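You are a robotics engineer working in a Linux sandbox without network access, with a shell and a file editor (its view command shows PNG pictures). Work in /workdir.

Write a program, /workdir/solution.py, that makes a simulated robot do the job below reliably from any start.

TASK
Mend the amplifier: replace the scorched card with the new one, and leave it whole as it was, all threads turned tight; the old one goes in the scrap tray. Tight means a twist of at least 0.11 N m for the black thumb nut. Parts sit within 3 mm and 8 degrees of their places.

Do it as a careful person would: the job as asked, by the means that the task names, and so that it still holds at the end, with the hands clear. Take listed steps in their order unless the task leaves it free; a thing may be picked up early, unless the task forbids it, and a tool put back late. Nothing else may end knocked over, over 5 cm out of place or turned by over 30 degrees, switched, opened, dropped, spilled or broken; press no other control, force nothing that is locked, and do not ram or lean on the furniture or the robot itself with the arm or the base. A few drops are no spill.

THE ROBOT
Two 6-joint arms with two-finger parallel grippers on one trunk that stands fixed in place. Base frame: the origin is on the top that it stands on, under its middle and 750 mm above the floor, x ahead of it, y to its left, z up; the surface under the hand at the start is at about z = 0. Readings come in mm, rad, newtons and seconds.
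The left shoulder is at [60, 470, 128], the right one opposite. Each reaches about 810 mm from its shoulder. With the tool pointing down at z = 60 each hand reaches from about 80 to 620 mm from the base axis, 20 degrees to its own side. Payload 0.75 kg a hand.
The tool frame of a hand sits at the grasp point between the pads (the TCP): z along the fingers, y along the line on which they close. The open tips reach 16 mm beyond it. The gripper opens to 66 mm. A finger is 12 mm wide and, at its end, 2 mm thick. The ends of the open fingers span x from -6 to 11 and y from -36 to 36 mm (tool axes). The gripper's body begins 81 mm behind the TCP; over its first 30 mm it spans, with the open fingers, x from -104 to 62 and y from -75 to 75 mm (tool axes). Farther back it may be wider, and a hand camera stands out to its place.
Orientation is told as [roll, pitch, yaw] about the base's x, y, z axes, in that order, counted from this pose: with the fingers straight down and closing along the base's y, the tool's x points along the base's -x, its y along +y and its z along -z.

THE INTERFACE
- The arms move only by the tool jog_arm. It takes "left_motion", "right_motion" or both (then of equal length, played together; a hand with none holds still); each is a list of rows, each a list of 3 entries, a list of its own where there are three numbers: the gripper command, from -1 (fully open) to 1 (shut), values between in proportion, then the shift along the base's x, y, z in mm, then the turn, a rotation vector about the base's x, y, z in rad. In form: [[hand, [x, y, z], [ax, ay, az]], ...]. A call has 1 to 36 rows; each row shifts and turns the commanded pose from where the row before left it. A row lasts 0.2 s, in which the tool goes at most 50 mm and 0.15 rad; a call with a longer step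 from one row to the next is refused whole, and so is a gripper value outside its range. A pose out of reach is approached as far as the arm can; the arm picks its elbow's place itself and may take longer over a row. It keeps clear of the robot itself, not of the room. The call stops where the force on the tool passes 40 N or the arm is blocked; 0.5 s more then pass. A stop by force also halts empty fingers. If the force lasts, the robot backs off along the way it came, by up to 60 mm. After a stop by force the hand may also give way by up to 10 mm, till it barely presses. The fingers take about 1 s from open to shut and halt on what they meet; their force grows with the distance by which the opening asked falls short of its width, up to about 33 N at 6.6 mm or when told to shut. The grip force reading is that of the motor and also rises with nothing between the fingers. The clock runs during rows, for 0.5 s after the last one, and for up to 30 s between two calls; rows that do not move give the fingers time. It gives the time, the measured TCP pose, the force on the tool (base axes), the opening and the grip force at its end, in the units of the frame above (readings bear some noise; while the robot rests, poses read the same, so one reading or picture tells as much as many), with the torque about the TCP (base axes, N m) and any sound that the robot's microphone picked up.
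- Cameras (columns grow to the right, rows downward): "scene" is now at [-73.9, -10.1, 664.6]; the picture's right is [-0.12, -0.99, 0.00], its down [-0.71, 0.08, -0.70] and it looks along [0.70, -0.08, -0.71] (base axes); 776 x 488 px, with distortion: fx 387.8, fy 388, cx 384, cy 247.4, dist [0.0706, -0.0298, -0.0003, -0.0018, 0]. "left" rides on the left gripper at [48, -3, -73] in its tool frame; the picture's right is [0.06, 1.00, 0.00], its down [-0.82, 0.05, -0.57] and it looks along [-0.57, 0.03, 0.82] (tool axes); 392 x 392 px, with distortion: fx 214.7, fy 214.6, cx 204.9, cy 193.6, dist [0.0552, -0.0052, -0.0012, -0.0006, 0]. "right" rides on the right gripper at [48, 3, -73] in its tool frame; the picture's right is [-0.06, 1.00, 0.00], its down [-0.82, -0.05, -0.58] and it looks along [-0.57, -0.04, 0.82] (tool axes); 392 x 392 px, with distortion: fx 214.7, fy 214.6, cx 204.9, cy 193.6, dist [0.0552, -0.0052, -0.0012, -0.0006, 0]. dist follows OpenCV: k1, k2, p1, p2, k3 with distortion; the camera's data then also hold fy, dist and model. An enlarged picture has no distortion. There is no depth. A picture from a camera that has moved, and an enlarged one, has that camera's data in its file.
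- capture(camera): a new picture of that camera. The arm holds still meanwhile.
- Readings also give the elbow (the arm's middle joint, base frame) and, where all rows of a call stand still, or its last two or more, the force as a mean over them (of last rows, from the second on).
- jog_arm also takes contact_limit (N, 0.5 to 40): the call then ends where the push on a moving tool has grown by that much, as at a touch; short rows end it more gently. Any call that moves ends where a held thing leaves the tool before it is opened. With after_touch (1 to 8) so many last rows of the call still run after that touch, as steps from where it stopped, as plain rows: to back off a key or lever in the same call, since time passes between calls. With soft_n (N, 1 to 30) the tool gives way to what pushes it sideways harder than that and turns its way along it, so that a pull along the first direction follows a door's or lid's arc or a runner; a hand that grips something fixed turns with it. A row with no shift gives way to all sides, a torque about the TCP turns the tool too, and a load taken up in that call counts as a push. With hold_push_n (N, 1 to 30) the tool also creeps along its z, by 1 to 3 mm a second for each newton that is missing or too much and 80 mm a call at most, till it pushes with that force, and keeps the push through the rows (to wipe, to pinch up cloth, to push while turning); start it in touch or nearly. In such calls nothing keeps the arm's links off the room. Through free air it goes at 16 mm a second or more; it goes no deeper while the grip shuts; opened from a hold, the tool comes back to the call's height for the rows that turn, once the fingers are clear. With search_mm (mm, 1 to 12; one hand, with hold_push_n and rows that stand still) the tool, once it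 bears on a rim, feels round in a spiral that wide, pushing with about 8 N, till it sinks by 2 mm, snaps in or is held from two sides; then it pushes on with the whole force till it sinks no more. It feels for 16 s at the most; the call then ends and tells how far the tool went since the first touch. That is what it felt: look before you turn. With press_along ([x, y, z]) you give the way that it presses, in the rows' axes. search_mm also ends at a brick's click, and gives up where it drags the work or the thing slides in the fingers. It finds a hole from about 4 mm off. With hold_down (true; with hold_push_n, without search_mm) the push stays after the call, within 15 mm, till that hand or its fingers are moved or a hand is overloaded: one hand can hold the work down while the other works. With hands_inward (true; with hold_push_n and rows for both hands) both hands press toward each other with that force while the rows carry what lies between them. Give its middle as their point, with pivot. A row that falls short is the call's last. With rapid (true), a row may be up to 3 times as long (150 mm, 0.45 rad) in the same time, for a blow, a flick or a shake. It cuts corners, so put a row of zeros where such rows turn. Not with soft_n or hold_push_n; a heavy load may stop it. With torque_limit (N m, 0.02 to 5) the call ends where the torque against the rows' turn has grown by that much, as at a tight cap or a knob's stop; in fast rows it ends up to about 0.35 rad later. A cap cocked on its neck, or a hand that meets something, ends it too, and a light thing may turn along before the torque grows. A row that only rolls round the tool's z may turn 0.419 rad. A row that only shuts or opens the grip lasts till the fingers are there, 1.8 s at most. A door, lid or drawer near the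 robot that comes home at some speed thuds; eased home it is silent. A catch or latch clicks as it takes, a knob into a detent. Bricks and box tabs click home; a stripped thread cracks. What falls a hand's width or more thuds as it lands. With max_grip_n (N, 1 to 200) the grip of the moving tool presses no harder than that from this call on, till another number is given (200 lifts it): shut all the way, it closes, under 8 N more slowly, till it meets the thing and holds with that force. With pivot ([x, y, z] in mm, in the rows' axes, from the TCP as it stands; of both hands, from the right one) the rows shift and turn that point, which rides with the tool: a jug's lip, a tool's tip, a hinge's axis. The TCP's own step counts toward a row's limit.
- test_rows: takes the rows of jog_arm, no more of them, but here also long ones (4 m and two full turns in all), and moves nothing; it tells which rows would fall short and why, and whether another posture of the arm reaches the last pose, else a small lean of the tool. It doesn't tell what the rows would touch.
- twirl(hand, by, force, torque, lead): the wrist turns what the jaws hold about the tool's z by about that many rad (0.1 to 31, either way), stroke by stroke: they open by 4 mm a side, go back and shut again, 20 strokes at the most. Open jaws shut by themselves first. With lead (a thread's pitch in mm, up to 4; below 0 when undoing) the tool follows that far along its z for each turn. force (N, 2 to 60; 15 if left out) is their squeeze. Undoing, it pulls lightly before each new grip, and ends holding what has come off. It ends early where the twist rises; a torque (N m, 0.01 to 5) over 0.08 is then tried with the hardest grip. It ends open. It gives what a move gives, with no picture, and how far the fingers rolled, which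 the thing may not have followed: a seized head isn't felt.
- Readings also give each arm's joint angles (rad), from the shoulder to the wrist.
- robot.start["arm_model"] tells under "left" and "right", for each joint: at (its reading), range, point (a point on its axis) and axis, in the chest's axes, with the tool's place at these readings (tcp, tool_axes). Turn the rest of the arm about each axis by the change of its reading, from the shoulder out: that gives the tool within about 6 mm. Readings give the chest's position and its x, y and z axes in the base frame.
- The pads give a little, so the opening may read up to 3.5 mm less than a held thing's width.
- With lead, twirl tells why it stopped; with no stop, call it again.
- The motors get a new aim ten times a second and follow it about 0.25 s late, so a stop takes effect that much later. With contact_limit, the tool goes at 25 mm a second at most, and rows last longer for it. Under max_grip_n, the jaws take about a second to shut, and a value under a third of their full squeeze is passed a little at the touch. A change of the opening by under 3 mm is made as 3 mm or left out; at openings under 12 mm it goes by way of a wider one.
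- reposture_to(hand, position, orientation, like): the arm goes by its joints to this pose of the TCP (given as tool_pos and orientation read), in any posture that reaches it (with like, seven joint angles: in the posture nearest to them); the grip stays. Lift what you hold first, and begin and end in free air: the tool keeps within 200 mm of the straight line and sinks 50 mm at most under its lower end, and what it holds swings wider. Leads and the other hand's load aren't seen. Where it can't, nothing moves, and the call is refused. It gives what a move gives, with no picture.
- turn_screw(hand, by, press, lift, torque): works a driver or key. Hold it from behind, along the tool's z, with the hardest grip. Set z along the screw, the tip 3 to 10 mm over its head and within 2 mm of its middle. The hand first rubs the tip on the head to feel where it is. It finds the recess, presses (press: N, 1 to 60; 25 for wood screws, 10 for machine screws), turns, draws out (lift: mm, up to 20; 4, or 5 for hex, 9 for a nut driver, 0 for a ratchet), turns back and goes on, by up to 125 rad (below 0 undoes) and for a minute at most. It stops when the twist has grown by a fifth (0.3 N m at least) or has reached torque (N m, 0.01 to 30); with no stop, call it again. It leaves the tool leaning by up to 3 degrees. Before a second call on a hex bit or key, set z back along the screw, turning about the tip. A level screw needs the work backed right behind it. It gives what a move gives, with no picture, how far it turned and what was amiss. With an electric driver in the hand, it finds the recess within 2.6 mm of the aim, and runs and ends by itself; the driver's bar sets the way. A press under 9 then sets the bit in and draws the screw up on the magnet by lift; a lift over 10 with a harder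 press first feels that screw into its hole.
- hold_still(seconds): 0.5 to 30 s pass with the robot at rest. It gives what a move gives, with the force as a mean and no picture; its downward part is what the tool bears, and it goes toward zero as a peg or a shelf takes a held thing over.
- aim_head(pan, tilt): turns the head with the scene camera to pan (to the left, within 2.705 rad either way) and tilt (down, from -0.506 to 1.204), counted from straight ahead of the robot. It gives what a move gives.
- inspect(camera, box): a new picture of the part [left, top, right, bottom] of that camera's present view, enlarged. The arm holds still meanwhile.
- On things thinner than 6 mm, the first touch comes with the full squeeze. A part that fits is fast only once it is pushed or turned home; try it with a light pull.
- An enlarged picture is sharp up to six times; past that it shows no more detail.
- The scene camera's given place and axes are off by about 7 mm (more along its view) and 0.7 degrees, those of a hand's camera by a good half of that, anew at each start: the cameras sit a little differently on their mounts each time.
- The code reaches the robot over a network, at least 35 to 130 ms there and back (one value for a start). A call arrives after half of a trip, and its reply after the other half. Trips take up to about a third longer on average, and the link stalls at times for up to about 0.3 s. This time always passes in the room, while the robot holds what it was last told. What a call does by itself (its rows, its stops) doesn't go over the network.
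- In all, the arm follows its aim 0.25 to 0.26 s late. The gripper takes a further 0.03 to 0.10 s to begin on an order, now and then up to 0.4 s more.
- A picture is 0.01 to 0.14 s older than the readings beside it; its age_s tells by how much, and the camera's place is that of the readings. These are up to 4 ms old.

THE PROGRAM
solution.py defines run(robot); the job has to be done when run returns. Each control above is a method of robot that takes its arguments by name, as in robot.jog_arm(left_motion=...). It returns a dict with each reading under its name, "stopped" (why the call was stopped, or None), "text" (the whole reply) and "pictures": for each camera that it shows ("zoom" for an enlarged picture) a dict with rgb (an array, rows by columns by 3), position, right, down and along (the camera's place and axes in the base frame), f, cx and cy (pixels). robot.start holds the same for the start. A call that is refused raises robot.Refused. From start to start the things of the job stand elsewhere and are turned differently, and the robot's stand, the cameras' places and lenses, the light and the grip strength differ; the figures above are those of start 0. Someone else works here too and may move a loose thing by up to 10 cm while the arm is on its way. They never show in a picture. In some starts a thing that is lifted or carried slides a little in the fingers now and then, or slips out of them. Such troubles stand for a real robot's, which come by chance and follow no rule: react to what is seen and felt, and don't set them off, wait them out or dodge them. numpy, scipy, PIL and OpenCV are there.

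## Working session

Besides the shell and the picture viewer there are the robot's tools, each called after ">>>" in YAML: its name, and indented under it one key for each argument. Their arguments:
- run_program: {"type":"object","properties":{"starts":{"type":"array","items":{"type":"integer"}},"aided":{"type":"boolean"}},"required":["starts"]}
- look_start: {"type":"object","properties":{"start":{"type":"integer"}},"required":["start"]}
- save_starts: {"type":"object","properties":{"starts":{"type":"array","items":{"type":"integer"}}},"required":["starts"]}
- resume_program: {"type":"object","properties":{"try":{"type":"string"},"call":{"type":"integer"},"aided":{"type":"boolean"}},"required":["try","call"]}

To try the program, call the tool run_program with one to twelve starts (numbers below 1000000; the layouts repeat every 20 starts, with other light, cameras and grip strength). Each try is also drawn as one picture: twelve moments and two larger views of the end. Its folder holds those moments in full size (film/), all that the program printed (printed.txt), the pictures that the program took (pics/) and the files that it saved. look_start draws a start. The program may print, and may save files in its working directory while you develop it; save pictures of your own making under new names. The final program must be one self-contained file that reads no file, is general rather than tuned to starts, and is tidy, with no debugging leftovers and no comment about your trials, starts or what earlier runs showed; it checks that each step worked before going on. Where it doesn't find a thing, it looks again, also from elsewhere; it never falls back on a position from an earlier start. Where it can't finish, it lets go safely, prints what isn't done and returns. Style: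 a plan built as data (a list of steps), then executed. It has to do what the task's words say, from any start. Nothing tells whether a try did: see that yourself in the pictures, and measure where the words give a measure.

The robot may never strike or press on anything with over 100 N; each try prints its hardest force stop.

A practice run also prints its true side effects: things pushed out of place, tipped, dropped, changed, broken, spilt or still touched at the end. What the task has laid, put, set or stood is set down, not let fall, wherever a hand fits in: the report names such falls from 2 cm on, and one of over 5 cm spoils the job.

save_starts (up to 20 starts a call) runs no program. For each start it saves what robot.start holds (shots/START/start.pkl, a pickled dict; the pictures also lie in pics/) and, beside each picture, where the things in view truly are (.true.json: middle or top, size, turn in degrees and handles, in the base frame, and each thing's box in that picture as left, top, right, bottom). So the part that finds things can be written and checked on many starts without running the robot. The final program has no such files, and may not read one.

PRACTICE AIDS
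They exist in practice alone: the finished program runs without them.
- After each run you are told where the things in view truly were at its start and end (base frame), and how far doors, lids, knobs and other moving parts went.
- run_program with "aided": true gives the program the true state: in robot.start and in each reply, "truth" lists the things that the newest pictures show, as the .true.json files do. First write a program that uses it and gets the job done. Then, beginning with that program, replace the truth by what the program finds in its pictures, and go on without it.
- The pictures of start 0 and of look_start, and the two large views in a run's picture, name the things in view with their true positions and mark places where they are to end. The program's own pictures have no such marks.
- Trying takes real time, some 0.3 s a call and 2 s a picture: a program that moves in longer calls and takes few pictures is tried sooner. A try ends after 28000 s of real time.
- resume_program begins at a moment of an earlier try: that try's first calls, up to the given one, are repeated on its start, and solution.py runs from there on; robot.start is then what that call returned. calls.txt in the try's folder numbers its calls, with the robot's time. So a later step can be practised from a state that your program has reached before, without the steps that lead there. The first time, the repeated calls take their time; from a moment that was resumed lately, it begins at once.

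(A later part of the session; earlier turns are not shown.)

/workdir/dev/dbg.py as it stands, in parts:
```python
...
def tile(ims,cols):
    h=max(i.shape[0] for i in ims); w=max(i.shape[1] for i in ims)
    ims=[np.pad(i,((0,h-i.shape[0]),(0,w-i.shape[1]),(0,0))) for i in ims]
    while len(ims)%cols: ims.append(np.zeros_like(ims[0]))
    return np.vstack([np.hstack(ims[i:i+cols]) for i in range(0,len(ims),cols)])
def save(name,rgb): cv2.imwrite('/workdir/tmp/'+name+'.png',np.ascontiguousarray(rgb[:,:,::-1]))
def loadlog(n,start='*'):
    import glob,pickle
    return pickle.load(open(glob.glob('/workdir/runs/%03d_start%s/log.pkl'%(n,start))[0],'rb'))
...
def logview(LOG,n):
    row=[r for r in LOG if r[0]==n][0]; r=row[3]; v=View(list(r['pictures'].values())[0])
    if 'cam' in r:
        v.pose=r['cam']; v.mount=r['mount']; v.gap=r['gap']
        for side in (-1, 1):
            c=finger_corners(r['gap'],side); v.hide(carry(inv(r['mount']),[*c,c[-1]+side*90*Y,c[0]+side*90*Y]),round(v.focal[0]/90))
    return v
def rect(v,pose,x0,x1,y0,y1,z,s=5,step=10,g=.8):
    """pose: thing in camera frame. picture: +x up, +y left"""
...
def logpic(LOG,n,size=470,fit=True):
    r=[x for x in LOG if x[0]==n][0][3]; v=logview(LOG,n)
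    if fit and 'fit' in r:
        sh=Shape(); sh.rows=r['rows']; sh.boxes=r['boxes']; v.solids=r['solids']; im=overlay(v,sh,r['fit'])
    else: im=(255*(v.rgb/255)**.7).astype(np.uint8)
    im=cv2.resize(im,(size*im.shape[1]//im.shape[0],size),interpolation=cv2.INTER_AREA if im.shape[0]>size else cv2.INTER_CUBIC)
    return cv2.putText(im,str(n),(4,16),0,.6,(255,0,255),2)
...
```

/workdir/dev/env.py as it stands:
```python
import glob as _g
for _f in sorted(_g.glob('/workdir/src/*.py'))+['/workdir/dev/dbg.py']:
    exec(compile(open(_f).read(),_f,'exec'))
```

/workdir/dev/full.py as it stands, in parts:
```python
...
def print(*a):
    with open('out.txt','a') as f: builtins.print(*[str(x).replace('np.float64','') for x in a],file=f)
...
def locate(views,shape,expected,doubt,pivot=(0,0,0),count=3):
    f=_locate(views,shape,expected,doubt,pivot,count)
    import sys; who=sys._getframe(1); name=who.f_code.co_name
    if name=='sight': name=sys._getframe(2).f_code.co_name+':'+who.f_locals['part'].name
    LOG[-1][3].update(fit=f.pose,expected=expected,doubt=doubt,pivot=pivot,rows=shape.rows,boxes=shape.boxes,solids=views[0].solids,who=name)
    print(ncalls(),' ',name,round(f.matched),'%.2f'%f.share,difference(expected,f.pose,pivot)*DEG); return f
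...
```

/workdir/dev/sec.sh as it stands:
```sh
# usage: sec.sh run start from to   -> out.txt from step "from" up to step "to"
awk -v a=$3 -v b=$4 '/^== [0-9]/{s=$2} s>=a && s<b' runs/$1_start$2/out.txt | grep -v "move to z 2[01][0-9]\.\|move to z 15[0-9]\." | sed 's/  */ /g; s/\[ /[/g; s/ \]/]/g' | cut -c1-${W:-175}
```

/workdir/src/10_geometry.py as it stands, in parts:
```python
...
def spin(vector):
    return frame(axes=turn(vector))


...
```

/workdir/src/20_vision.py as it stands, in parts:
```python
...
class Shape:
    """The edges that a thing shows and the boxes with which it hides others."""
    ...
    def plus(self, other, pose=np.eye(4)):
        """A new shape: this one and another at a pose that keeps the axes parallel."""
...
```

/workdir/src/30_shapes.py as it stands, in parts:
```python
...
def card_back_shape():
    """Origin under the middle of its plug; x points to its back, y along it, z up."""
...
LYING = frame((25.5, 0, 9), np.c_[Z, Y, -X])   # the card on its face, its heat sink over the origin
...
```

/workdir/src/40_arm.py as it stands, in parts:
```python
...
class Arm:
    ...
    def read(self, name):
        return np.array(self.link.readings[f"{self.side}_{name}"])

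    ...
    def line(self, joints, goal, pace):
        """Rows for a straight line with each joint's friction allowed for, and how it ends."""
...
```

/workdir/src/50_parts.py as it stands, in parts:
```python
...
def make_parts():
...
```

```bash
cd /workdir; cat dev/dbg.py; bash dev/sec.sh 023 2 18 20; echo ------; bash dev/sec.sh 023 5 18 22
```

```text
import pickle
def overlay(view,shape,pose,k=2,reach=2.5):
    im=cv2.resize((255*(view.rgb/255)**0.7).astype(np.uint8),None,fx=k,fy=k,interpolation=cv2.INTER_CUBIC)
    return draw(im,view,shape,pose,k,reach)
def draw(im,view,shape,pose,k=2,reach=2.5):
    g=np.sqrt(view.focal[0]/215)
    P,tg,n,tr=find_edges(view,shape,pose,reach*g)
    if len(P):
        uv=view.project(carry(pose,P)); miss=np.sum((tg-uv)*n,1)
        for p,m,t in zip(uv,miss,tr):
            cv2.circle(im,tuple(np.round((p+.5)*k-.5).astype(int)),1,(0,255,0) if t>.3 and abs(m)<.8*g else (255,0,0) if t>.3 else (255,0,255),-1)
    return im
def tile(ims,cols):
    h=max(i.shape[0] for i in ims); w=max(i.shape[1] for i in ims)
    ims=[np.pad(i,((0,h-i.shape[0]),(0,w-i.shape[1]),(0,0))) for i in ims]
    while len(ims)%cols: ims.append(np.zeros_like(ims[0]))
    return np.vstack([np.hstack(ims[i:i+cols]) for i in range(0,len(ims),cols)])
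def save(name,rgb): cv2.imwrite('/workdir/tmp/'+name+'.png',np.ascontiguousarray(rgb[:,:,::-1]))
def loadlog(n,start='*'):
    import glob,pickle
    return pickle.load(open(glob.glob('/workdir/runs/%03d_start%s/log.pkl'%(n,start))[0],'rb'))
np.set_printoptions(precision=2,suppress=True,linewidth=200)
def toolread(rd,h): return frame(rd[h+'_tool_pos'],Rotation.from_euler('xyz',rd[h+'_orientation']).as_matrix()@FINGERS_DOWN)
def logview(LOG,n):
    row=[r for r in LOG if r[0]==n][0]; r=row[3]; v=View(list(r['pictures'].values())[0])
    if 'cam' in r:
        v.pose=r['cam']; v.mount=r['mount']; v.gap=r['gap']
        for side in (-1, 1):
            c=finger_corners(r['gap'],side); v.hide(carry(inv(r['mount']),[*c,c[-1]+side*90*Y,c[0]+side*90*Y]),round(v.focal[0]/90))
    return v
def rect(v,pose,x0,x1,y0,y1,z,s=5,step=10,g=.8):
    """pose: thing in camera frame. picture: +x up, +y left"""
    Xs,Ys=np.meshgrid(np.arange(x1,x0,-1/s),np.arange(y1,y0,-1/s),indexing='ij')
    uv=v.project(carry(pose,np.dstack([Xs,Ys,np.full(Xs.shape,z)]))).astype(np.float32)
    im=cv2.remap((255*(v.rgb/255)**g).astype(np.uint8),uv[...,0],uv[...,1],cv2.INTER_CUBIC)
    for x in range(int(np.ceil(x0/step))*step,int(x1)+1,step):
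        r=int(round((x1-x)*s)); cv2.putText(im,str(x),(2,r+4),0,0.35,(255,0,255),1)
        for y in range(int(np.ceil(y0/step))*step,int(y1)+1,step): cv2.drawMarker(im,(int(round((y1-y)*s)),r),(255,0,255),cv2.MARKER_CROSS,3)
    for y in range(int(np.ceil(y0/step))*step,int(y1)+1,step): cv2.putText(im,str(y),(int(round((y1-y)*s))-10,10),0,0.35,(255,0,255),1)
    return im
def bundle(groups,poses,fn,params,free,reaches=(6,5,4,3,3,2.5),doubt=(3,3,3,.03,.03,.03),pivot=(0,0,40),pd=3.):
    """groups: list of lists of views sharing a camera pose; poses: thing in camera frame"""
    params=dict(params); p0=dict(params); poses=[p.copy() for p in poses]; e0=[p.copy() for p in poses]; pivot=np.array(pivot,float); n=len(free)
    for reach in reaches:
        sh=fn(**params); P0=sh.arrays[0]
        dP=[]
        for k in free:
            q=dict(params); q[k]+=1e-3; Pk=fn(**q).arrays[0]
            dP.append((Pk-P0)/1e-3 if Pk.shape==P0.shape else -(fn(**dict(params,**{k:params[k]-1e-3})).arrays[0]-P0)/1e-3)
        dP=np.array(dP).reshape(n,len(P0),3); key={tuple(np.round(p,6)):i for i,p in enumerate(P0)}
        N=n+6*len(poses); H=np.zeros((N,N)); g=np.zeros(N); tot=vis=0
        for i,(vs,pose) in enumerate(zip(groups,poses)):
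            sl=slice(n+6*i,n+6*i+6); S=np.diag(1/np.square(doubt)); H[sl,sl]+=S; g[sl]-=S@difference(e0[i],pose,pivot)
            for v in vs:
                gr=np.sqrt(v.focal[0]/215); P,tg,nr,tr=find_edges(v,sh,pose,reach*gr)
                if not len(P): continue
                idx=[key[tuple(np.round(p,6))] for p in P]; loc=carry(pose,P); uv=v.project(loc); miss=np.sum((tg-uv)*nr,1)
                s=np.stack([np.sum((v.project(loc+.01*ax)-uv)*nr,1) for ax in pose[:3,:3].T],1)*100
                Jm=np.zeros((len(P),N)); Jm[:,sl]=np.c_[s,np.cross(P-pivot,s)]; Jm[:,:n]=np.einsum('kij,ij->ik',dP[:,idx],s)
                w=tr/(1+(miss/(.3*reach*gr))**2)**2; tot+=w.sum(); vis+=len(P); w=w/(.7*gr)**2
                H+=Jm.T@(Jm*w[:,None]); g+=Jm.T@(w*miss)
        H[:n,:n]+=np.eye(n)/pd**2; g[:n]-=np.array([params[k]-p0[k] for k in free])/pd**2
        d=np.linalg.solve(H,g)
        for k,x in zip(free,d): params[k]+=x
        poses=[nudged(p,d[n+6*i:n+6*i+6],pivot) for i,p in enumerate(poses)]
    sd=np.sqrt(np.diag(inv(H)))
    print('share %.2f'%(tot/vis),'  '.join('%s=%.2f(%.2f)'%(k,params[k],s) for k,s in zip(free,sd)))
    return params,poses
def logpic(LOG,n,size=470,fit=True):
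    r=[x for x in LOG if x[0]==n][0][3]; v=logview(LOG,n)
    if fit and 'fit' in r:
        sh=Shape(); sh.rows=r['rows']; sh.boxes=r['boxes']; v.solids=r['solids']; im=overlay(v,sh,r['fit'])
    else: im=(255*(v.rgb/255)**.7).astype(np.uint8)
    im=cv2.resize(im,(size*im.shape[1]//im.shape[0],size),interpolation=cv2.INTER_AREA if im.shape[0]>size else cv2.INTER_CUBIC)
    return cv2.putText(im,str(n),(4,16),0,.6,(255,0,255),2)
def logrows(LOG,a,b,side):
    for n,c,kw,r,rd in LOG:
        if a<=n<=b and c=='jog_arm':
            m=kw.get(side+'_motion'); 
            if m: print(n,len(m),'shift',np.sum([x[1] for x in m],0).round(1),'turn',np.degrees(np.sum([x[2] for x in m],0)).round(1),'pos',rd[side+'_tool_pos'],np.degrees(rd[side+'_orientation']).round(1),'F',rd[side+'_force'],rd[side+'_finger_gap'])
def joint_log(st,LOG,side,a,b):
    ch=Chain(st['arm_model'][side],np.array(st['chest position'])); cmd=None; last=None
    for n,c,kw,r,rd in LOG:
        if c=='reposture_to' and kw['hand']==side: cmd=frame(kw['position'],Rotation.from_euler('xyz',kw['orientation']).as_matrix()@FINGERS_DOWN)
        m=kw.get(side+'_motion')
        if m and cmd is not None:
            for x in m: cmd=frame(cmd[:3,3]+x[1],turn(x[2])@cmd[:3,:3])
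            q=ch.inverse(toolread(rd,side),np.array(rd[side+'_joint angles'])[JOINTS]*ch.signs); e=ch.inverse(cmd,q)-q
            if a<=n<=b: print(n,len(m),'t',rd['time_s'],'dq',((q-last)*1e3).round(0),'cmd-q',(e*1e3).round(0),'F',rd[side+'_force'],r['stopped'] or '')
            last=q
== 18 start the front left nut | call 301 t 581 real 1734
304 recognise dark 42/0.89 41/0.86 24/0.51 9/0.26 [(array([223.7, 45.6, 4.5]), 0)] near [224.3 105.3 4.4]
306 hold:front left nut 35 0.72 [0.4 -0.1 -0.3 0. 0. -0.]
308 hold:front left nut 34 0.71 [-0.1 0.1 -0. 0. 0. 0.]
309 settle 1.1 l [225.7 105. 24.7] q6 -1.22 gap 35.6 F [0.2 -0.8 2.4]
310 grip l [225.6 104.7 24.6] q6 -1.22 gap 20.5 F [1.5 -4.3 -0.3] est [225.3 105.6 5.2] true [224. 99. 12.] y-41 t0
311 move to z 50.6 l [225.5 105.3 51.8] q6 -1.22 gap 20.5 F [-0.4 -0.6 -5.6] est [225.2 106.3 32.4] true [224. 100. 39.] y-41 t0
312 gauge:front left nut 26 0.75 [-0.1 -1.1 -0.2 0. 0. -0.]
314 fix 95 0.85 [0.7 -1.1 -0.3 -0.2 -0.5 -0.2]
316 fix 76 0.90 [-0. -0.1 1.4 -0.2 0.3 0.1]
317 gauge:front left nut 28 0.79 [0. -0. -0. 0. 0. -0.]
319 settle 1.8 l [290.4 156.2 94.9] q6 -2.92 gap 20.5 F [3.2 -4.8 1.8] est [290.5 155.6 75.2] true [291. 149. 83.] y68 t1
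320 move to z 87.1 l [290.8 155.4 92.1] q6 -2.92 gap 20.5 F [1.2 -2.2 12.6] est [291. 154.7 72.4] true [292. 149. 81.] y68 t1
322 move to z 96.9 l [286.4 153.8 97.1] q6 2.93 gap 20.5 F [-0.2 -0.8 -4.5] est [286.8 153. 77.4] true [287. 147. 86.] y92 t1
325 settle 1.2 l [291.5 156.1 95.8] q6 -2.90 gap 20.5 F [5.2 -5.5 -1.6] est [291.5 155.4 76.1] true [292. 149. 85.] y66 t0
326 move to z 87.1 l [292.4 155.6 91.8] q6 -2.90 gap 20.5 F [1.3 -1.2 12.8] est [292.5 154.9 72.1] true [293. 149. 81.] y66 t0
328 move to z 96.6 l [285.8 152.8 96.] q6 2.90 gap 20.5 F [2.1 -2.4 -4.2] est [286.3 152.2 76.3] true [287. 146. 85.] y92 t0
332 settle 2.0 l [288.1 155.4 95.] q6 -2.91 gap 20.5 F [4.4 -5.1 -3.3] est [288.2 154.8 75.3] true [289. 149. 84.] y65 t0
333 move to z 87.1 l [288.7 154.6 91.4] q6 -2.90 gap 20.5 F [0.2 -0.7 11.1] est [288.8 153.9 71.7] true [289. 148. 81.] y65 t0
335 move to z 93.0 l [287.5 157.6 88.1] q6 2.92 gap 20.5 F [2.3 -2.6 -14.4] est [287.8 157.2 68.4] true [289. 151. 78.] y91 t0
336 move to z 95.0 l [287.3 158.1 88.8] q6 2.92 gap 20.5 F [0.7 -0.1 -15.6] est [287.6 157.7 69.1] true [288. 151. 78.] y91 t0
== 19 tighten the front left nut | call 338 t 633 real 1921
341 fix 142 0.69 [-0.4 1.5 -2.2 -0.1 -0.4 -0.2]
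343 fix 121 0.69 [-0.2 -0.1 0.5 -0.2 -0.2 0.2]
345 settle 1.6 l [289.6 155.4 86.8] q6 -2.92 gap 36.4 F [1.9 0.4 4.7]
346 grip l [288.9 155.3 86.6] q6 -2.92 gap 20.5 F [1.9 -2.9 1.] est [290. 155.2 68.5] true [288. 152. 77.] y90 t0
347 roll 14 {'torque_limit': 0.06} q6 2.91 M 0.09 [288. 152. 77.] y118 t0
349 roll 14 {'torque_limit': 0.06} q6 2.89 M 0.12 [288. 152. 76.] y147 t0
351 roll 14 {'torque_limit': 0.06} q6 2.91 M 0.16 [288. 152. 75.] y176 t0
353 roll 14 {'torque_limit': 0.06} q6 2.91 M 0.12 [288. 152. 75.] y-154 t0
355 roll 14 {'torque_limit': 0.06} q6 2.91 M 0.14 [288. 152. 74.] y-124 t0
357 roll 35 {'torque_limit': 0.06} q6 2.91 M 0.12 [288. 152. 73.] y-94 t0
359 STOPPED stopped in row 5 (left hand): the torque grew by the amount asked; the
359 roll 35 {'torque_limit': 0.06} q6 -2.18 M -0.28 stop [288. 152. 73.] y-130 t0
361 STOPPED stopped in row 8 (left hand): the torque grew by the amount asked; the
361 roll 17 {'torque_limit': 0.14} q6 0.16 M -0.27 stop [288. 152. 73.] y-142 t0
365 fix 130 0.71 [0.5 0.6 -2.7 -1.5 -0.9 -0.3]
366 check_seat:front left nut 31 0.65 [-1.5 0.6 2.6 0.1 0. -0.]
Trouble while trying to tighten the front left nut: the front left nut stands too high
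368 move to z 137.8 l [290.7 152.8 137.4] q6 -1.01 gap 36.4 F [0.3 -1. -4.9]
376 relocate 372 0.88 [-0.7 -0.7 0.3 -0.2 0.1 -0.4]
379 fix 142 0.68 [-0. 0.6 -0.4 0.7 -0.1 0.5]
381 fix 124 0.70 [0.8 -0.1 0.4 -0.5 0.1 0.]
383 settle 0.9 l [289.7 154.9 87.4] q6 -2.91 gap 36.4 F [-0.5 -0.1 3.4]
384 grip l [288.4 154.4 87.3] q6 -2.90 gap 20.5 F [0.5 -0.1 -0.9] est [289.8 154.7 68.5] true [288. 152. 73.] y-142 t0
385 STOPPED stopped in row 2 (left hand): the torque grew by the amount asked; the
385 roll 14 {'torque_limit': 0.06} q6 -2.77 M -0.23 stop [288. 152. 73.] y-131 t0
387 STOPPED stopped in row 8 (left hand): the torque grew by the amount asked; the
387 roll 17 {'torque_limit': 0.14} q6 0.16 M -0.29 stop [288. 152. 73.] y-142 t0
391 fix 128 0.69 [-0.2 -0.1 -0.5 -0.2 0.1 -0.1]
392 check_seat:front left nut 30 0.63 [-1.5 0.4 2.5 0. 0. -0.]
Trouble while trying to tighten the front left nut: the front left nut stands too high
394 move to z 134.4 l [290.6 152.2 133.8] q6 -1.00 gap 36.4 F [-0.3 -0.7 -5.5]
402 relocate 369 0.88 [0.2 0.4 0.1 -0.3 0.1 0.]
405 fix 142 0.68 [-0.5 0.6 -0.3 0.6 -0.2 0.]
407 fix 124 0.69 [0.4 -0.4 0.6 -0.4 0.3 0.1]
410 settle 0.6 l [290.2 155.5 87.2] q6 -2.90 gap 36.4 F [-0.7 0.6 -1.4]
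411 grip l [288.3 155.1 87.3] q6 -2.90 gap 20.5 F [-4.8 5.9 -0.2] est [289.9 154.8 68.5] true [288. 152. 73.] y-142 t0
412 STOPPED stopped in row 2 (left hand): the torque grew by the amount asked; the
412 roll 14 {'torque_limit': 0.06} q6 -2.79 M -0.25 stop [288. 152. 73.] y-131 t0
414 STOPPED stopped in row 8 (left hand): the torque grew by the amount asked; the
414 roll 17 {'torque_limit': 0.14} q6 0.16 M -0.26 stop [288. 152. 73.] y-141 t0
418 fix 127 0.71 [-0.1 0.1 0.1 -0.1 -0.1 -0.1]
419 check_seat:front left nut 29 0.61 [-1.5 0.4 2.6 0. 0. -0.]
Trouble while trying to tighten the front left nut: the front left nut stands too high
421 move to z 134.6 l [291.1 154.3 135.2] q6 -1.00 gap 36.4 F [0.9 -0.6 -4.2]
429 relocate 371 0.88 [0. 0.3 0.1 -0.3 0.1 -0.]
432 fix 146 0.68 [-0.5 0.9 -1.2 0.6 -0.3 0.1]
434 fix 121 0.69 [1. -0.9 0.9 -0.4 0.2 0.1]
436 settle 0.9 l [290.1 155.5 86.8] q6 -2.92 gap 36.4 F [0.3 -1.1 2.7]
437 grip l [288.6 154.1 86.8] q6 -2.92 gap 20.5 F [-0.1 -1.3 0.1] est [289.9 154.8 68.5] true [288. 152. 73.] y-141 t0
438 STOPPED stopped in row 2 (left hand): the torque grew by the amount asked; the
438 roll 14 {'torque_limit': 0.06} q6 -2.84 M -0.37 stop [288. 152. 73.] y-153 t0
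440 STOPPED stopped in row 4 (left hand): the torque grew by the amount asked; the
440 roll 17 {'torque_limit': 0.14} q6 -0.35 M -0.29 stop [288. 152. 73.] y-143 t0
444 fix 131 0.70 [-0.2 0.6 0.3 -0.2 0.3 -0.3]
445 check_seat:front left nut 32 0.66 [-1.6 0.4 2.5 0. 0. -0.]
Trouble while trying to tighten the front left nut: the front left nut stands too high
GAVE UP
447 move to z 133.4 l [289.1 153.3 136.2] q6 -1.00 gap 36.4 F [-0.1 0.1 -5.3]
455 relocate 371 0.88 [-0.1 0.5 0.2 -0.3 0.1 -0.1]
------
== 18 start the front left nut | call 307 t 587 real 1737
310 recognise dark 40/0.85 35/0.74 18/0.38 14/0.29 [(array([207.2, -24.6, 4.]), 0)] near [212.1 36.3 4.2]
312 hold:front left nut 34 0.70 [0.7 0.1 -0.4 0. 0. -0.]
314 hold:front left nut 34 0.71 [0.4 -0.1 0. 0. 0. -0.]
316 settle 1.6 l [213.5 36.7 23.] q6 -1.24 gap 35.4 F [-1.6 5.5 1.2]
317 grip l [213.3 37.1 23.1] q6 -1.24 gap 20.4 F [-1.6 3.8 0.1] est [212.6 35.8 5.] true [226. 52. 12.] y-41 t0
318 move to z 49.1 l [213.8 35.1 49.9] q6 -1.24 gap 20.4 F [0.8 -0.7 -6.7] est [213.1 33.9 31.8] true [227. 50. 39.] y-41 t0
319 gauge:front left nut 27 0.76 [0.3 1.2 -0.1 0. 0. -0.]
321 fix 86 0.84 [-1.6 -1.8 -0.1 -0.1 0.2 -0.]
323 fix 69 0.84 [-0.2 -0.2 1.1 -0.6 0.2 0.1]
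324 gauge:front left nut 27 0.80 [-0. 0. -0. -0. 0. 0.]
326 settle 1.0 l [274.9 86.5 93.3] q6 -2.89 gap 20.4 F [5.2 -10.2 -0.1] est [275. 85.8 75.1] true [287. 99. 83.] y65 t1
327 move to z 85.7 l [276. 87.1 90.] q6 -2.90 gap 20.4 F [-0.4 2.6 8.9] est [276.3 86.5 71.8] true [288. 100. 80.] y65 t1
329 move to z 91.8 l [276. 87.2 87.4] q6 2.91 gap 20.4 F [-2.8 4.1 -14.8] est [276.6 86.9 69.2] true [288. 101. 78.] y88 t0
330 move to z 93.8 l [276. 87. 88.5] q6 2.91 gap 20.4 F [-1.5 2.5 -16.2] est [276.5 86.7 70.3] true [288. 101. 79.] y88 t0
== 19 tighten the front left nut | call 332 t 615 real 1825
335 fix 143 0.67 [1.7 1.6 -1.3 0.2 -0.2 -0.7]
337 fix 93 0.54 [-1. 0.2 3.6 -0.8 1.6 -0.3]
339 settle 1.8 l [274.6 86.9 86.2] q6 -2.89 gap 36.3 F [-1.6 -0.2 2.5]
340 grip l [274.3 86.4 86.] q6 -2.89 gap 20.4 F [1.1 -0.8 1.4] est [275.1 86. 68.5] true [287. 102. 77.] y89 t0
341 roll 14 {'torque_limit': 0.06} q6 2.90 M 0.04 [287. 102. 76.] y119 t0
343 roll 14 {'torque_limit': 0.06} q6 2.91 M 0.04 [287. 102. 76.] y148 t0
345 roll 14 {'torque_limit': 0.06} q6 2.90 M 0.05 [287. 102. 75.] y178 t0
347 roll 14 {'torque_limit': 0.06} q6 2.91 M 0.07 [287. 102. 74.] y-152 t0
349 roll 14 {'torque_limit': 0.06} q6 2.91 M 0.07 [287. 102. 73.] y-122 t0
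351 STOPPED stopped in row 25 (left hand): the torque grew by the amount asked; th
351 roll 35 {'torque_limit': 0.06} q6 1.05 M -0.14 stop [287. 102. 73.] y15 t0
353 STOPPED stopped in row 8 (left hand): the torque grew by the amount asked; the
353 roll 17 {'torque_limit': 0.14} q6 0.16 M -0.21 stop [287. 102. 73.] y7 t0
357 fix 137 0.78 [1.5 0.2 -4.6 -1.2 -2.2 0.1]
358 check_seat:front left nut 31 0.65 [-0.5 0.2 1.4 0. 0. -0.]
== 20 start the rear left nut | call 358 t 696 real 2132
361 recognise dark 31/0.65 14/0.29 8/0.17 4/0.09 [(array([209.9, 98.2, 6.9]), 0)] near [210. 92. 5.8]
363 hold:rear left nut 36 0.74 [1.4 -3.1 -0.5 0. -0. 0.]
365 hold:rear left nut 36 0.75 [0.2 -0.6 0. 0. -0. -0.]
367 settle 0.3 l [213. 93.8 24.9] q6 -1.15 gap 36.3 F [-2.2 4.2 1.6]
368 grip l [212.8 93.4 24.9] q6 -1.15 gap 20.4 F [0. -1.4 0.1] est [211.4 94.5 6.3] true [224. 111. 12.] y-43 t0
369 move to z 50.9 l [212.7 94. 51.1] q6 -1.15 gap 20.4 F [-0.7 -0.8 -6.1] est [211.3 95.2 32.5] true [224. 111. 38.] y-43 t0
370 gauge:rear left nut 27 0.76 [0.4 -0.3 -0.2 0. 0. -0.]
372 fix 94 0.90 [-0.4 0.7 1. 2.1 0.3 0.3]
374 fix 55 0.92 [0. 0.1 -0.4 -0.4 -0.1 0.]
375 gauge:rear left nut 26 0.77 [-0. -0. -0. -0. 0. 0.]
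378 settle 1.6 l [376.4 86.6 94.] q6 -2.92 gap 20.4 F [-7.5 8.8 -0.8] est [376.5 86.2 75.1] true [389. 101. 82.] y74 t1
379 move to z 86.4 l [377.1 86.5 92.7] q6 -2.91 gap 20.4 F [6.7 -5.6 8.1] est [377.4 85.9 73.8] true [390. 101. 80.] y74 t0
381 move to z 96.5 l [377.4 86.7 97.7] q6 2.92 gap 20.4 F [1. -0.5 -5.3] est [377.9 86.3 78.8] true [390. 101. 85.] y100 t1
387 settle 1.4 l [378.6 86.4 94.9] q6 -2.92 gap 20.4 F [-1.8 3.1 -1.5] est [379. 85.9 76.] true [391. 101. 81.] y72 t1
388 move to z 86.4 l [379.5 84.8 94.5] q6 -2.91 gap 20.4 F [4.3 -4.4 13.5] est [380. 84.1 75.6] true [392. 99. 81.] y72 t3
390 move to z 98.6 l [374.6 82.9 99.7] q6 2.92 gap 20.4 F [1.4 0.3 -5.8] est [375. 82.4 80.8] true [388. 98. 87.] y98 t0
395 settle 1.3 l [375.3 86.8 95.1] q6 -2.91 gap 20.4 F [-2. 3. -1.3] est [375.6 86.4 76.2] true [388. 101. 83.] y72 t0
396 move to z 86.4 l [376.3 86.6 92.2] q6 -2.91 gap 20.4 F [2.5 -2.5 13.2] est [376.6 86.1 73.3] true [389. 101. 80.] y72 t1
398 move to z 93.9 l [374.5 88. 89.7] q6 2.91 gap 20.4 F [-6.5 7.1 -12.8] est [374.9 87.8 70.8] true [387. 104. 78.] y98 t0
399 move to z 95.9 l [374.6 87.9 89.9] q6 2.92 gap 20.4 F [-2.5 1.6 -11.7] est [375. 87.7 71.] true [387. 104. 78.] y98 t0
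== 21 tighten the rear left nut | call 401 t 753 real 2306
404 fix 100 0.62 [-2.1 1.1 0.2 0.3 0.1 0.6]
406 fix 74 0.56 [0.1 -0.1 0.3 0.2 0. 0.1]
411 settle 2.0 l [376.8 87. 89.] q6 -2.91 gap 36.3 F [0.7 1. 2.]
412 grip l [377. 87.4 88.4] q6 -2.91 gap 20.4 F [2.7 -2.6 0.6] est [377.1 86.1 68.5] true [387. 104. 77.] y99 t0
413 roll 14 {'torque_limit': 0.06} q6 2.91 M 0.09 [387. 104. 76.] y127 t0
415 roll 14 {'torque_limit': 0.06} q6 2.91 M 0.08 [387. 104. 76.] y155 t0
417 roll 14 {'torque_limit': 0.06} q6 2.91 M 0.07 [386. 104. 75.] y-176 t0
419 roll 14 {'torque_limit': 0.06} q6 2.91 M 0.08 [386. 104. 74.] y-146 t0
421 roll 14 {'torque_limit': 0.06} q6 2.92 M 0.09 [386. 105. 73.] y-118 t0
423 STOPPED stopped in row 20 (left hand): the torque grew by the amount asked; th
423 roll 35 {'torque_limit': 0.06} q6 0.28 M -0.21 stop [386. 105. 73.] y67 t0
425 STOPPED stopped in row 8 (left hand): the torque grew by the amount asked; the
425 roll 17 {'torque_limit': 0.14} q6 0.13 M -0.15 stop [386. 105. 73.] y54 t0
429 fix 84 0.61 [-1.5 0.8 -0.3 -0.2 0.2 0.8]
430 check_seat:rear left nut 35 0.74 [0.1 1.6 0.3 0. -0. -0.]
```

```bash
cd /workdir; cat > tmp/v.py <<'E'
exec(open('/workdir/dev/env.py').read())
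L=loadlog(23,2); L5=loadlog(23,5)
save('a',tile([logpic(L,365),logpic(L,366),logpic(L,343),logpic(L5,357),logpic(L5,358),logpic(L5,337)],3))
E
python3 tmp/v.py; grep -n "check_seat\|Trouble" runs/023_start5/out.txt runs/023_start3/out.txt | cut -c1-140
```

```text
runs/023_start5/out.txt:113:225   check_seat:new card 147 0.81 [ 0.3  0.2  0.8  0.5 -0.   0.2]
runs/023_start5/out.txt:130:249   check_seat:bar 108 0.82 [ 0.   0.2  1.4  0.1  0.3 -0.4]
runs/023_start5/out.txt:162:307   check_seat:lid 140 0.91 [-0.7 -0.6  0.1  0.   0.1 -0.1]
runs/023_start5/out.txt:193:358   check_seat:front left nut 31 0.65 [-0.5  0.2  1.4  0.   0.  -0. ]
runs/023_start5/out.txt:230:430   check_seat:rear left nut 35 0.74 [ 0.1  1.6  0.3  0.  -0.  -0. ]
runs/023_start5/out.txt:261:488   check_seat:front right nut 28 0.58 [ 0.2  0.2 -0.6  0.   0.   0. ]
runs/023_start5/out.txt:299:567   check_seat:rear right nut 28 0.58 [ 0.9  0.5 -2.6  0.   0.   0. ]
runs/023_start3/out.txt:118:224   check_seat:new card 148 0.81 [ 0.2  0.2  1.9  0.5 -0.2  0.8]
runs/023_start3/out.txt:133:250   check_seat:bar 92 0.70 [ 0.3 -0.1  1.4  0.4  0.3  0.1]
runs/023_start3/out.txt:143:Trouble while trying to put the lid on: stopped in row 5 (left hand): the held thing left the tool; the commande
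runs/023_start3/out.txt:164:306   check_seat:lid 154 0.93 [-0.1 -1.1 -0.  -0.  -0.5 -0.2]
runs/023_start3/out.txt:195:359   check_seat:front left nut 35 0.72 [-0.6  0.2  0.9  0.   0.  -0. ]
runs/023_start3/out.txt:226:414   check_seat:rear left nut 36 0.75 [-0.3 -0.1  0.1 -0.   0.   0. ]
runs/023_start3/out.txt:258:475   check_seat:front right nut 34 0.71 [-1.2  0.2  0.3  0.   0.  -0. ]
runs/023_start3/out.txt:289:525   check_seat:rear right nut 31 0.65 [-1.1  0.3  1.  -0.  -0.   0. ]Traceback (most recent call last):
  File "/workdir/tmp/v.py", line 3, in <module>
    save('a',tile([logpic(L,365),logpic(L,366),logpic(L,343),logpic(L5,357),logpic(L5,358),logpic(L5,337)],3))
                   ~~~~~~^^^^^^^
  File "/workdir/dev/dbg.py", line 70, in logpic
    r=[x for x in LOG if x[0]==n][0][3]; v=logview(LOG,n)
                         ~^^^
KeyError: 0
```

View /workdir/tmp/a.png

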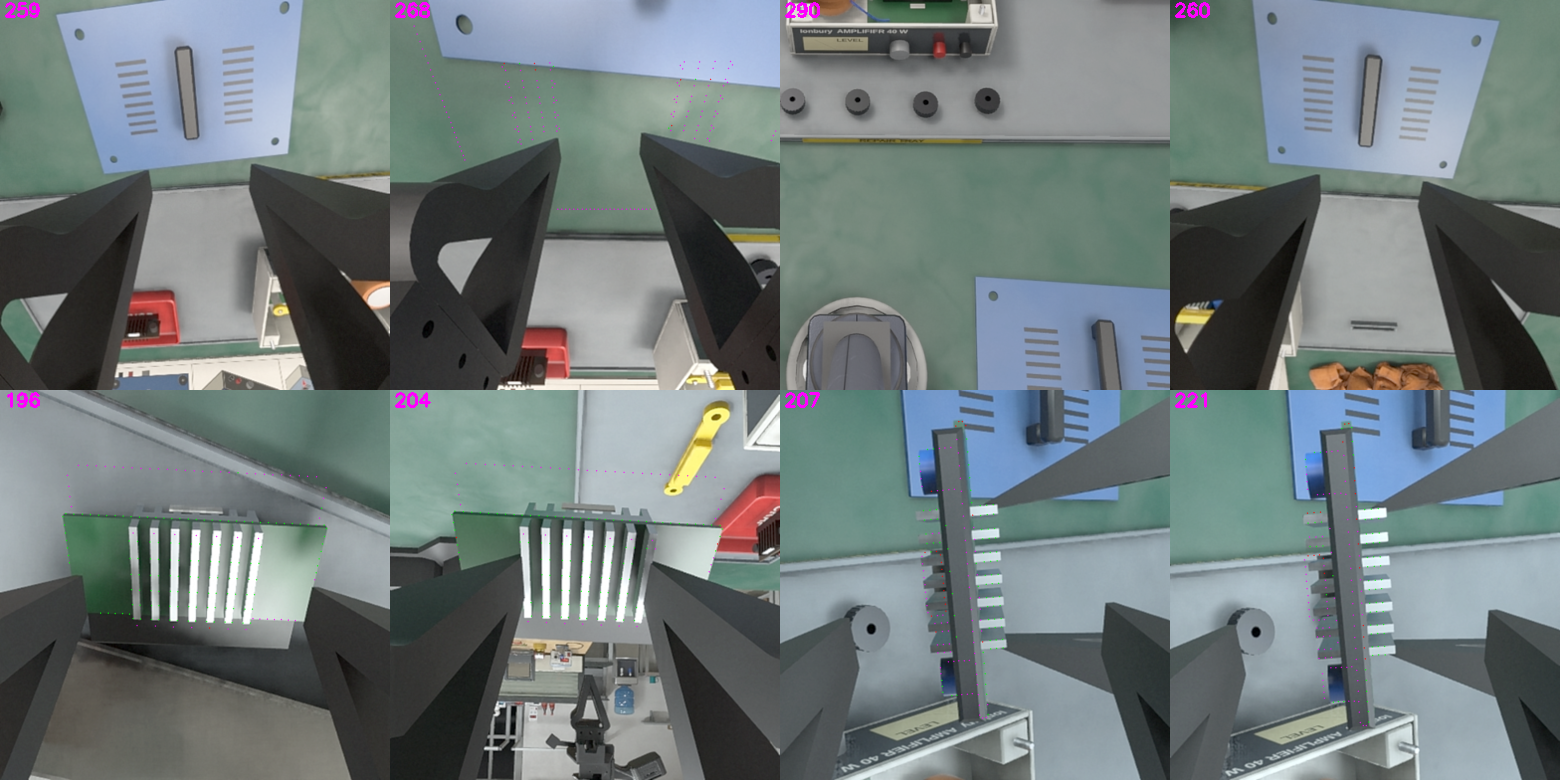

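```bash
cd /workdir; cat > tmp/v.py <<'E'
exec(open('/workdir/dev/env.py').read())
L=loadlog(23,2)[1]; L5=loadlog(23,5)[1]
save('a',tile([logpic(L,365),logpic(L,366),logpic(L,343),logpic(L5,357),logpic(L5,358),logpic(L5,337)],3))
E
python3 tmp/v.py
```

```text
(no output)
```

View /workdir/tmp/a.png

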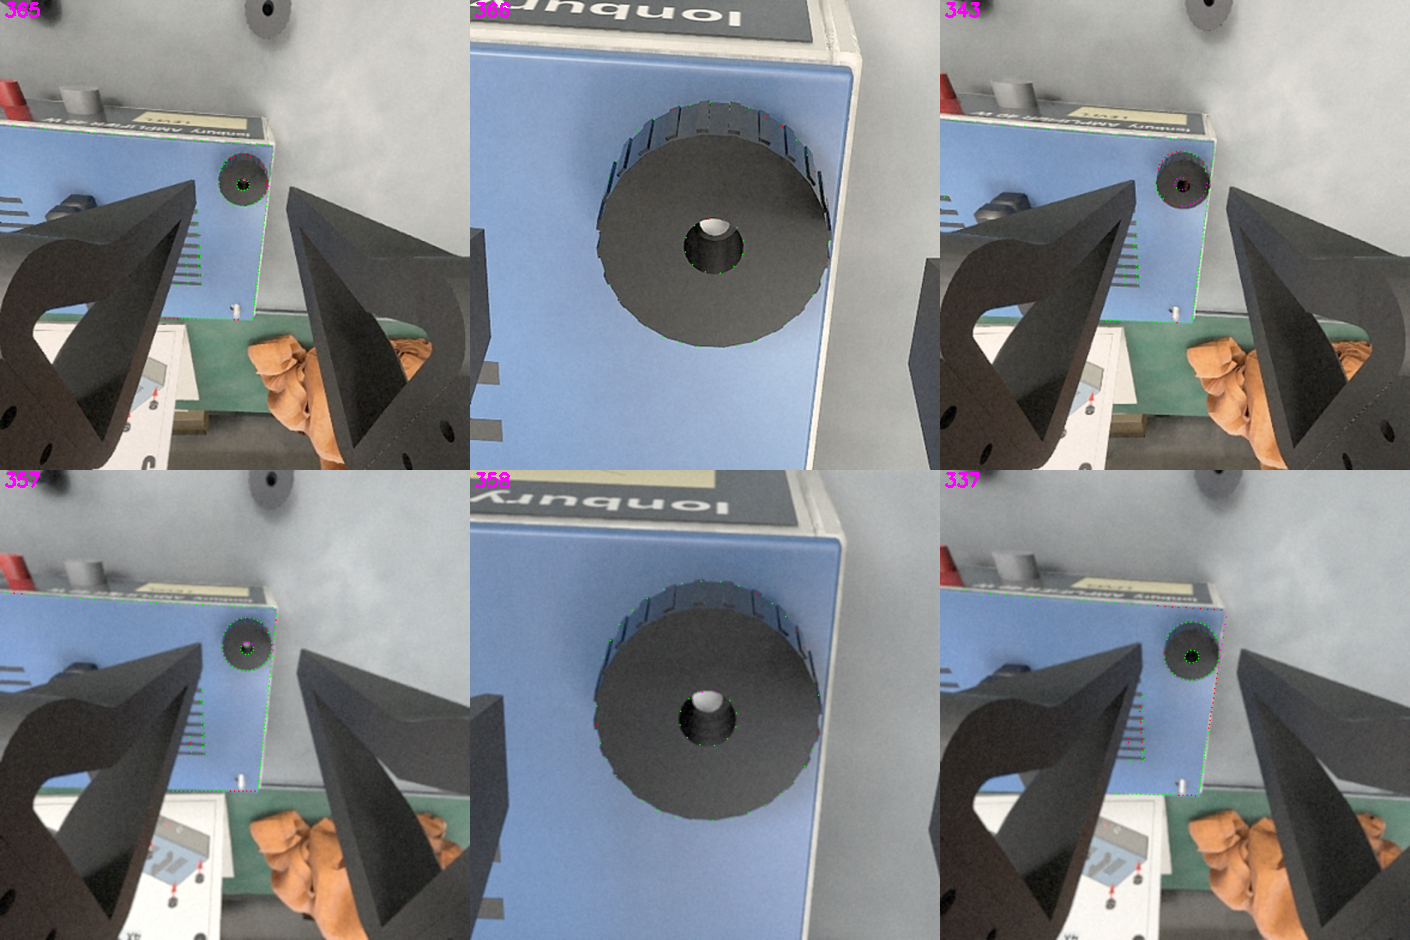

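```bash
cd /workdir; for s in 2 12 5 3; do echo "#### $s"; bash dev/sec.sh 023 $s 18 27 | grep -E "^==|settle .* est|grip .*68.5|STOPPED.*torque|roll 35.*stop" | grep -v STOPPED | sed -E 's/gap [0-9.]+ F \[[^]]*\]//; s/\| call.*//; s/\{.*\}//' | cut -c1-130; done | grep -v "^== 2[1357]\|^== 19"
```

```text
#### 2
== 18 start the front left nut 
319 settle 1.8 l [290.4 156.2 94.9] q6 -2.92  est [290.5 155.6 75.2] true [291. 149. 83.] y68 t1
325 settle 1.2 l [291.5 156.1 95.8] q6 -2.90  est [291.5 155.4 76.1] true [292. 149. 85.] y66 t0
332 settle 2.0 l [288.1 155.4 95.] q6 -2.91  est [288.2 154.8 75.3] true [289. 149. 84.] y65 t0
346 grip l [288.9 155.3 86.6] q6 -2.92  est [290. 155.2 68.5] true [288. 152. 77.] y90 t0
359 roll 35  q6 -2.18 M -0.28 stop [288. 152. 73.] y-130 t0
384 grip l [288.4 154.4 87.3] q6 -2.90  est [289.8 154.7 68.5] true [288. 152. 73.] y-142 t0
411 grip l [288.3 155.1 87.3] q6 -2.90  est [289.9 154.8 68.5] true [288. 152. 73.] y-142 t0
437 grip l [288.6 154.1 86.8] q6 -2.92  est [289.9 154.8 68.5] true [288. 152. 73.] y-141 t0
#### 12
== 18 start the front left nut 
332 settle 0.5 l [281.5 104.9 94.4] q6 -2.91  est [281.7 104.5 75.4] true [289. 100. 84.] y83 t2
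346 grip l [281.1 105.2 87.3] q6 -2.89  est [281.9 104.2 68.5] true [288. 101. 77.] y111 t0
357 roll 35  q6 0.05 M -0.27 stop [288. 101. 73.] y76 t0
383 grip l [280.3 104.1 86.9] q6 -2.89  est [281.2 103.7 68.5] true [288. 101. 73.] y66 t0
410 grip l [280.6 103.8 87.9] q6 -2.90  est [281.2 103.7 68.5] true [288. 101. 73.] y68 t0
437 grip l [280.2 104.8 87.2] q6 -2.90  est [281.1 103.7 68.5] true [288. 101. 73.] y72 t0
#### 5
== 18 start the front left nut 
326 settle 1.0 l [274.9 86.5 93.3] q6 -2.89  est [275. 85.8 75.1] true [287. 99. 83.] y65 t1
340 grip l [274.3 86.4 86.] q6 -2.89  est [275.1 86. 68.5] true [287. 102. 77.] y89 t0
351 roll 35  q6 1.05 M -0.14 stop [287. 102. 73.] y15 t0
== 20 start the rear left nut 
378 settle 1.6 l [376.4 86.6 94.] q6 -2.92  est [376.5 86.2 75.1] true [389. 101. 82.] y74 t1
387 settle 1.4 l [378.6 86.4 94.9] q6 -2.92  est [379. 85.9 76.] true [391. 101. 81.] y72 t1
395 settle 1.3 l [375.3 86.8 95.1] q6 -2.91  est [375.6 86.4 76.2] true [388. 101. 83.] y72 t0
412 grip l [377. 87.4 88.4] q6 -2.91  est [377.1 86.1 68.5] true [387. 104. 77.] y99 t0
423 roll 35  q6 0.28 M -0.21 stop [386. 105. 73.] y67 t0
== 22 start the front right nut 
452 settle 1.5 r [275. -76.3 96.] q6 -2.91  est [274.9 -76.5 74.9] true [288. -61. 82.] y93 t1
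470 grip r [274.1 -77.3 88.1] q6 -2.90  est [275.2 -76. 68.5] true [289. -61. 77.] y121 t0
481 roll 35  q6 0.33 M -0.19 stop [289. -61. 73.] y89 t0
== 24 start the rear right nut 
508 settle 0.6 r [377.3 -76.1 93.9] q6 -2.91  est [377.2 -76.1 75.1] true [390. -59. 82.] y55 t2
515 settle 1.5 r [378.9 -76.2 94.] q6 -2.91  est [379.1 -76.1 75.2] true [392. -59. 82.] y55 t1
528 settle 0.4 r [375.7 -76.2 94.] q6 -2.90  est [375.7 -76.2 75.2] true [388. -59. 83.] y55 t1
549 grip r [377. -76.3 88.3] q6 -2.89  est [377.2 -75.9 68.5] true [385. -61. 77.] y82 t0
560 roll 35  q6 0.45 M -0.21 stop [385. -62. 73.] y44 t0
== 26 stand clear and look the amplifier over 
== END call 569 t 1103 real 3377
#### 3
== 18 start the front left nut 
327 settle 1.1 l [292.3 101.1 93.7] q6 -2.91  est [292.5 100.4 75.] true [289. 99. 83.] y88 t1
341 grip l [292.2 99.8 87.5] q6 -2.91  est [292.7 100.4 68.5] true [288. 100. 77.] y119 t0
352 roll 35  q6 0.76 M -0.24 stop [288. 100. 73.] y56 t0
== 20 start the rear left nut 
381 settle 0.6 l [394.7 99. 94.8] q6 -2.91  est [394.7 99. 75.5] true [391. 99. 82.] y77 t1
396 grip l [393.8 101.3 87.2] q6 -2.95  est [394.7 99.3 68.5] true [389. 101. 77.] y99 t0
407 roll 35  q6 0.31 M -0.21 stop [388. 101. 73.] y64 t0
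== 22 start the front right nut 
441 settle 14.0 r [290.6 -62. 96.9] q6 -2.90  est [291.3 -60.7 78.] true [290. -60. 86.] y91 t1
455 grip r [289.7 -61.4 88.2] q6 -2.92  est [290.9 -61.5 68.5] true [287. -62. 78.] y123 t0
468 roll 35  q6 -1.42 M -0.32 stop [287. -63. 73.] y-139 t0
== 24 start the rear right nut 
493 settle 1.2 r [392. -63.3 94.] q6 -2.92  est [392.7 -62.7 74.8] true [390. -61. 82.] y61 t2
507 grip r [390.9 -63.2 88.8] q6 -2.91  est [392.9 -62.7 68.5] true [387. -63. 77.] y84 t0
518 roll 35  q6 0.31 M -0.28 stop [387. -64. 73.] y51 t0
== 26 stand clear and look the amplifier over 
== END call 527 t 1068 real 3349
```

```bash
cd /workdir; ls runs | tr '\n' ' '
cat > tmp/flip.py <<'E'
exec(open('/workdir/dev/env.py').read())
import glob
look=make_parts()['lying card'].look
def shp(both):
    s=card_back_shape()
    if both:
        s.line((3, -28.5, 0), (3, 28.5, 0), Z, "light", X + 0.7 * Z, 2)
        for side in (-1,1): s.line((3, side * 30.5, 1.5), (3, side * 30.5, 10), -side * Y, "light", X, 2)
    return Shape().plus(s,LYING)
for f in sorted(glob.glob('/workdir/runs/02[0-3]_*/log.pkl')):
    st,L=pickle.load(open(f,'rb'))
    for n,c,kw,r,rd in L:
        if r.get('who','').endswith('lying card'):
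            v=logview(L,n); out=[]
            for sh in (shp(0),shp(1)):
                for a in (0,np.pi):
                    fit=locate([v],sh,r['fit']@spin(Z*a),(2,2,2,.06,.06,.04),look.blob)
                    out.append('%3d/%.2f=%3d'%(fit.matched,fit.share,fit.score))
            print(f.split('/')[-2],n,r['who'][:5],'  '.join(out))
E
python3 tmp/flip.py
```

```text
002_start5 003_start5 004_start5 005_start5 005_start6 005_start7 006_start5 007_start5 007_start6 008_start5 009_start5 010_start5 011_start5 012_start5 013_start0 013_start1 013_start15 013_start3 013_start5 013_start9 014_start5 015_start5 016_start17 016_start5 016_start6 016_start7 017_start17 017_start5 017_start6 017_start7 018_start0 018_start12 018_start15 018_start16 019_start0 019_start1 019_start15 019_start16 019_start5 019_start9 020_start15 021_start15 022_start15 023_start0 023_start12 023_start15 023_start16 023_start2 023_start3 023_start5 023_start9 023_start0 192 hold:  90/0.44= 39   63/0.32= 20   90/0.37= 33   63/0.28= 18
023_start0 209 hold: 166/0.79=131  117/0.56= 65  166/0.67=112  117/0.47= 55
023_start0 211 hold:  57/0.27= 15   38/0.21=  8   57/0.23= 13   44/0.21=  9
023_start0 226 hold: 155/0.74=114  115/0.55= 63  156/0.63= 98  115/0.47= 54
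023_start0 228 hold: 144/0.69= 99  113/0.58= 65  144/0.59= 84  113/0.52= 59
023_start12 196 hold: 128/0.63= 80  114/0.61= 69  130/0.54= 70  114/0.52= 59
023_start12 198 hold: 116/0.61= 71  103/0.60= 62  117/0.52= 61  103/0.50= 51
023_start12 202 gauge  98/0.60= 58   79/0.61= 48   97/0.49= 47   79/0.53= 42
023_start12 204 gauge 103/0.63= 65   79/0.61= 48  103/0.52= 53   81/0.54= 44
023_start15 194 hold: 121/0.58= 70  112/0.58= 65  122/0.50= 61  120/0.52= 62
023_start15 196 hold: 119/0.62= 73  111/0.64= 71  120/0.53= 63  130/0.62= 81
023_start15 202 gauge 104/0.63= 65   94/0.73= 69  103/0.52= 53  105/0.71= 74
023_start15 204 gauge  91/0.55= 50   94/0.73= 69  100/0.50= 49  100/0.67= 67
023_start15 218 gauge 100/0.61= 61   93/0.72= 66  101/0.51= 51  100/0.67= 67
023_start15 232 gauge 101/0.62= 62   91/0.71= 64  103/0.51= 52   97/0.66= 64
023_start15 246 gauge 100/0.61= 61   92/0.71= 65  100/0.50= 50   99/0.67= 66
023_start16 189 hold: 139/0.68= 94  116/0.58= 67  139/0.58= 80  116/0.50= 58
023_start16 191 hold: 131/0.69= 90  104/0.61= 63  131/0.58= 75  104/0.51= 53
023_start16 195 gauge 105/0.64= 67   81/0.62= 50  105/0.53= 55   81/0.54= 44
023_start16 197 gauge  97/0.59= 58   79/0.61= 48   98/0.49= 48   80/0.54= 43
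023_start2 192 hold: 128/0.70= 90  122/0.62= 75  128/0.59= 75  122/0.52= 64
023_start2 194 hold: 125/0.73= 91  115/0.61= 70  125/0.62= 77  115/0.51= 59
023_start2 198 gauge 102/0.78= 80  101/0.63= 64  102/0.68= 69  101/0.51= 52
023_start2 200 gauge 102/0.78= 80  100/0.62= 62  102/0.68= 69  100/0.51= 51
023_start3 187 hold: 128/0.68= 87  120/0.59= 71  129/0.58= 74  120/0.50= 60
023_start3 189 hold: 121/0.70= 85  117/0.62= 72  121/0.58= 71  118/0.52= 62
023_start3 193 gauge  96/0.76= 73   98/0.62= 60   96/0.66= 64   98/0.50= 49
023_start3 195 gauge 104/0.81= 84   98/0.61= 60  103/0.71= 73   98/0.50= 49
023_start5 189 hold: 134/0.65= 87  108/0.58= 63  135/0.56= 75  108/0.50= 53
023_start5 191 hold: 131/0.69= 91  109/0.64= 70  131/0.58= 77  109/0.54= 59
023_start5 195 gauge 103/0.63= 64   85/0.65= 55  103/0.51= 52   85/0.57= 48
023_start5 197 gauge  92/0.56= 51   89/0.68= 60   93/0.47= 43   89/0.59= 52
023_start9 188 hold: 150/0.77=116  138/0.66= 90  151/0.65= 98  138/0.56= 77
023_start9 190 hold: 133/0.76=101  120/0.64= 76  133/0.63= 84  120/0.53= 64
023_start9 194 gauge 108/0.84= 90   91/0.57= 51  108/0.72= 78   91/0.47= 42
023_start9 196 gauge 104/0.80= 84  103/0.64= 65  104/0.70= 72  103/0.53= 54
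```

```bash
cd /workdir; cat > tmp/flip2.py <<'E'
exec(open('/workdir/dev/env.py').read())
ims=[]
for s,ns in ((0,(209,228)),(12,(196,198,202,204)),(15,(194,196,202,204)),(16,(191,197)),(2,(194,200)),(3,(189,195)),(5,(191,195,197)),(9,(190,196))):
    st,L=loadlog(23,s)
    for n in ns:
        r=[x for x in L if x[0]==n][0][3]; v=logview(L,n)
        im=rect(v,r['fit'],-32,32,-42,42,12,s=3,step=100)
        ims.append(cv2.putText(im,'%d/%d'%(s,n),(30,16),0,.5,(255,0,255),1))
save('a',tile(ims,6))
E
python3 tmp/flip2.py
```

```text
(no output)
```

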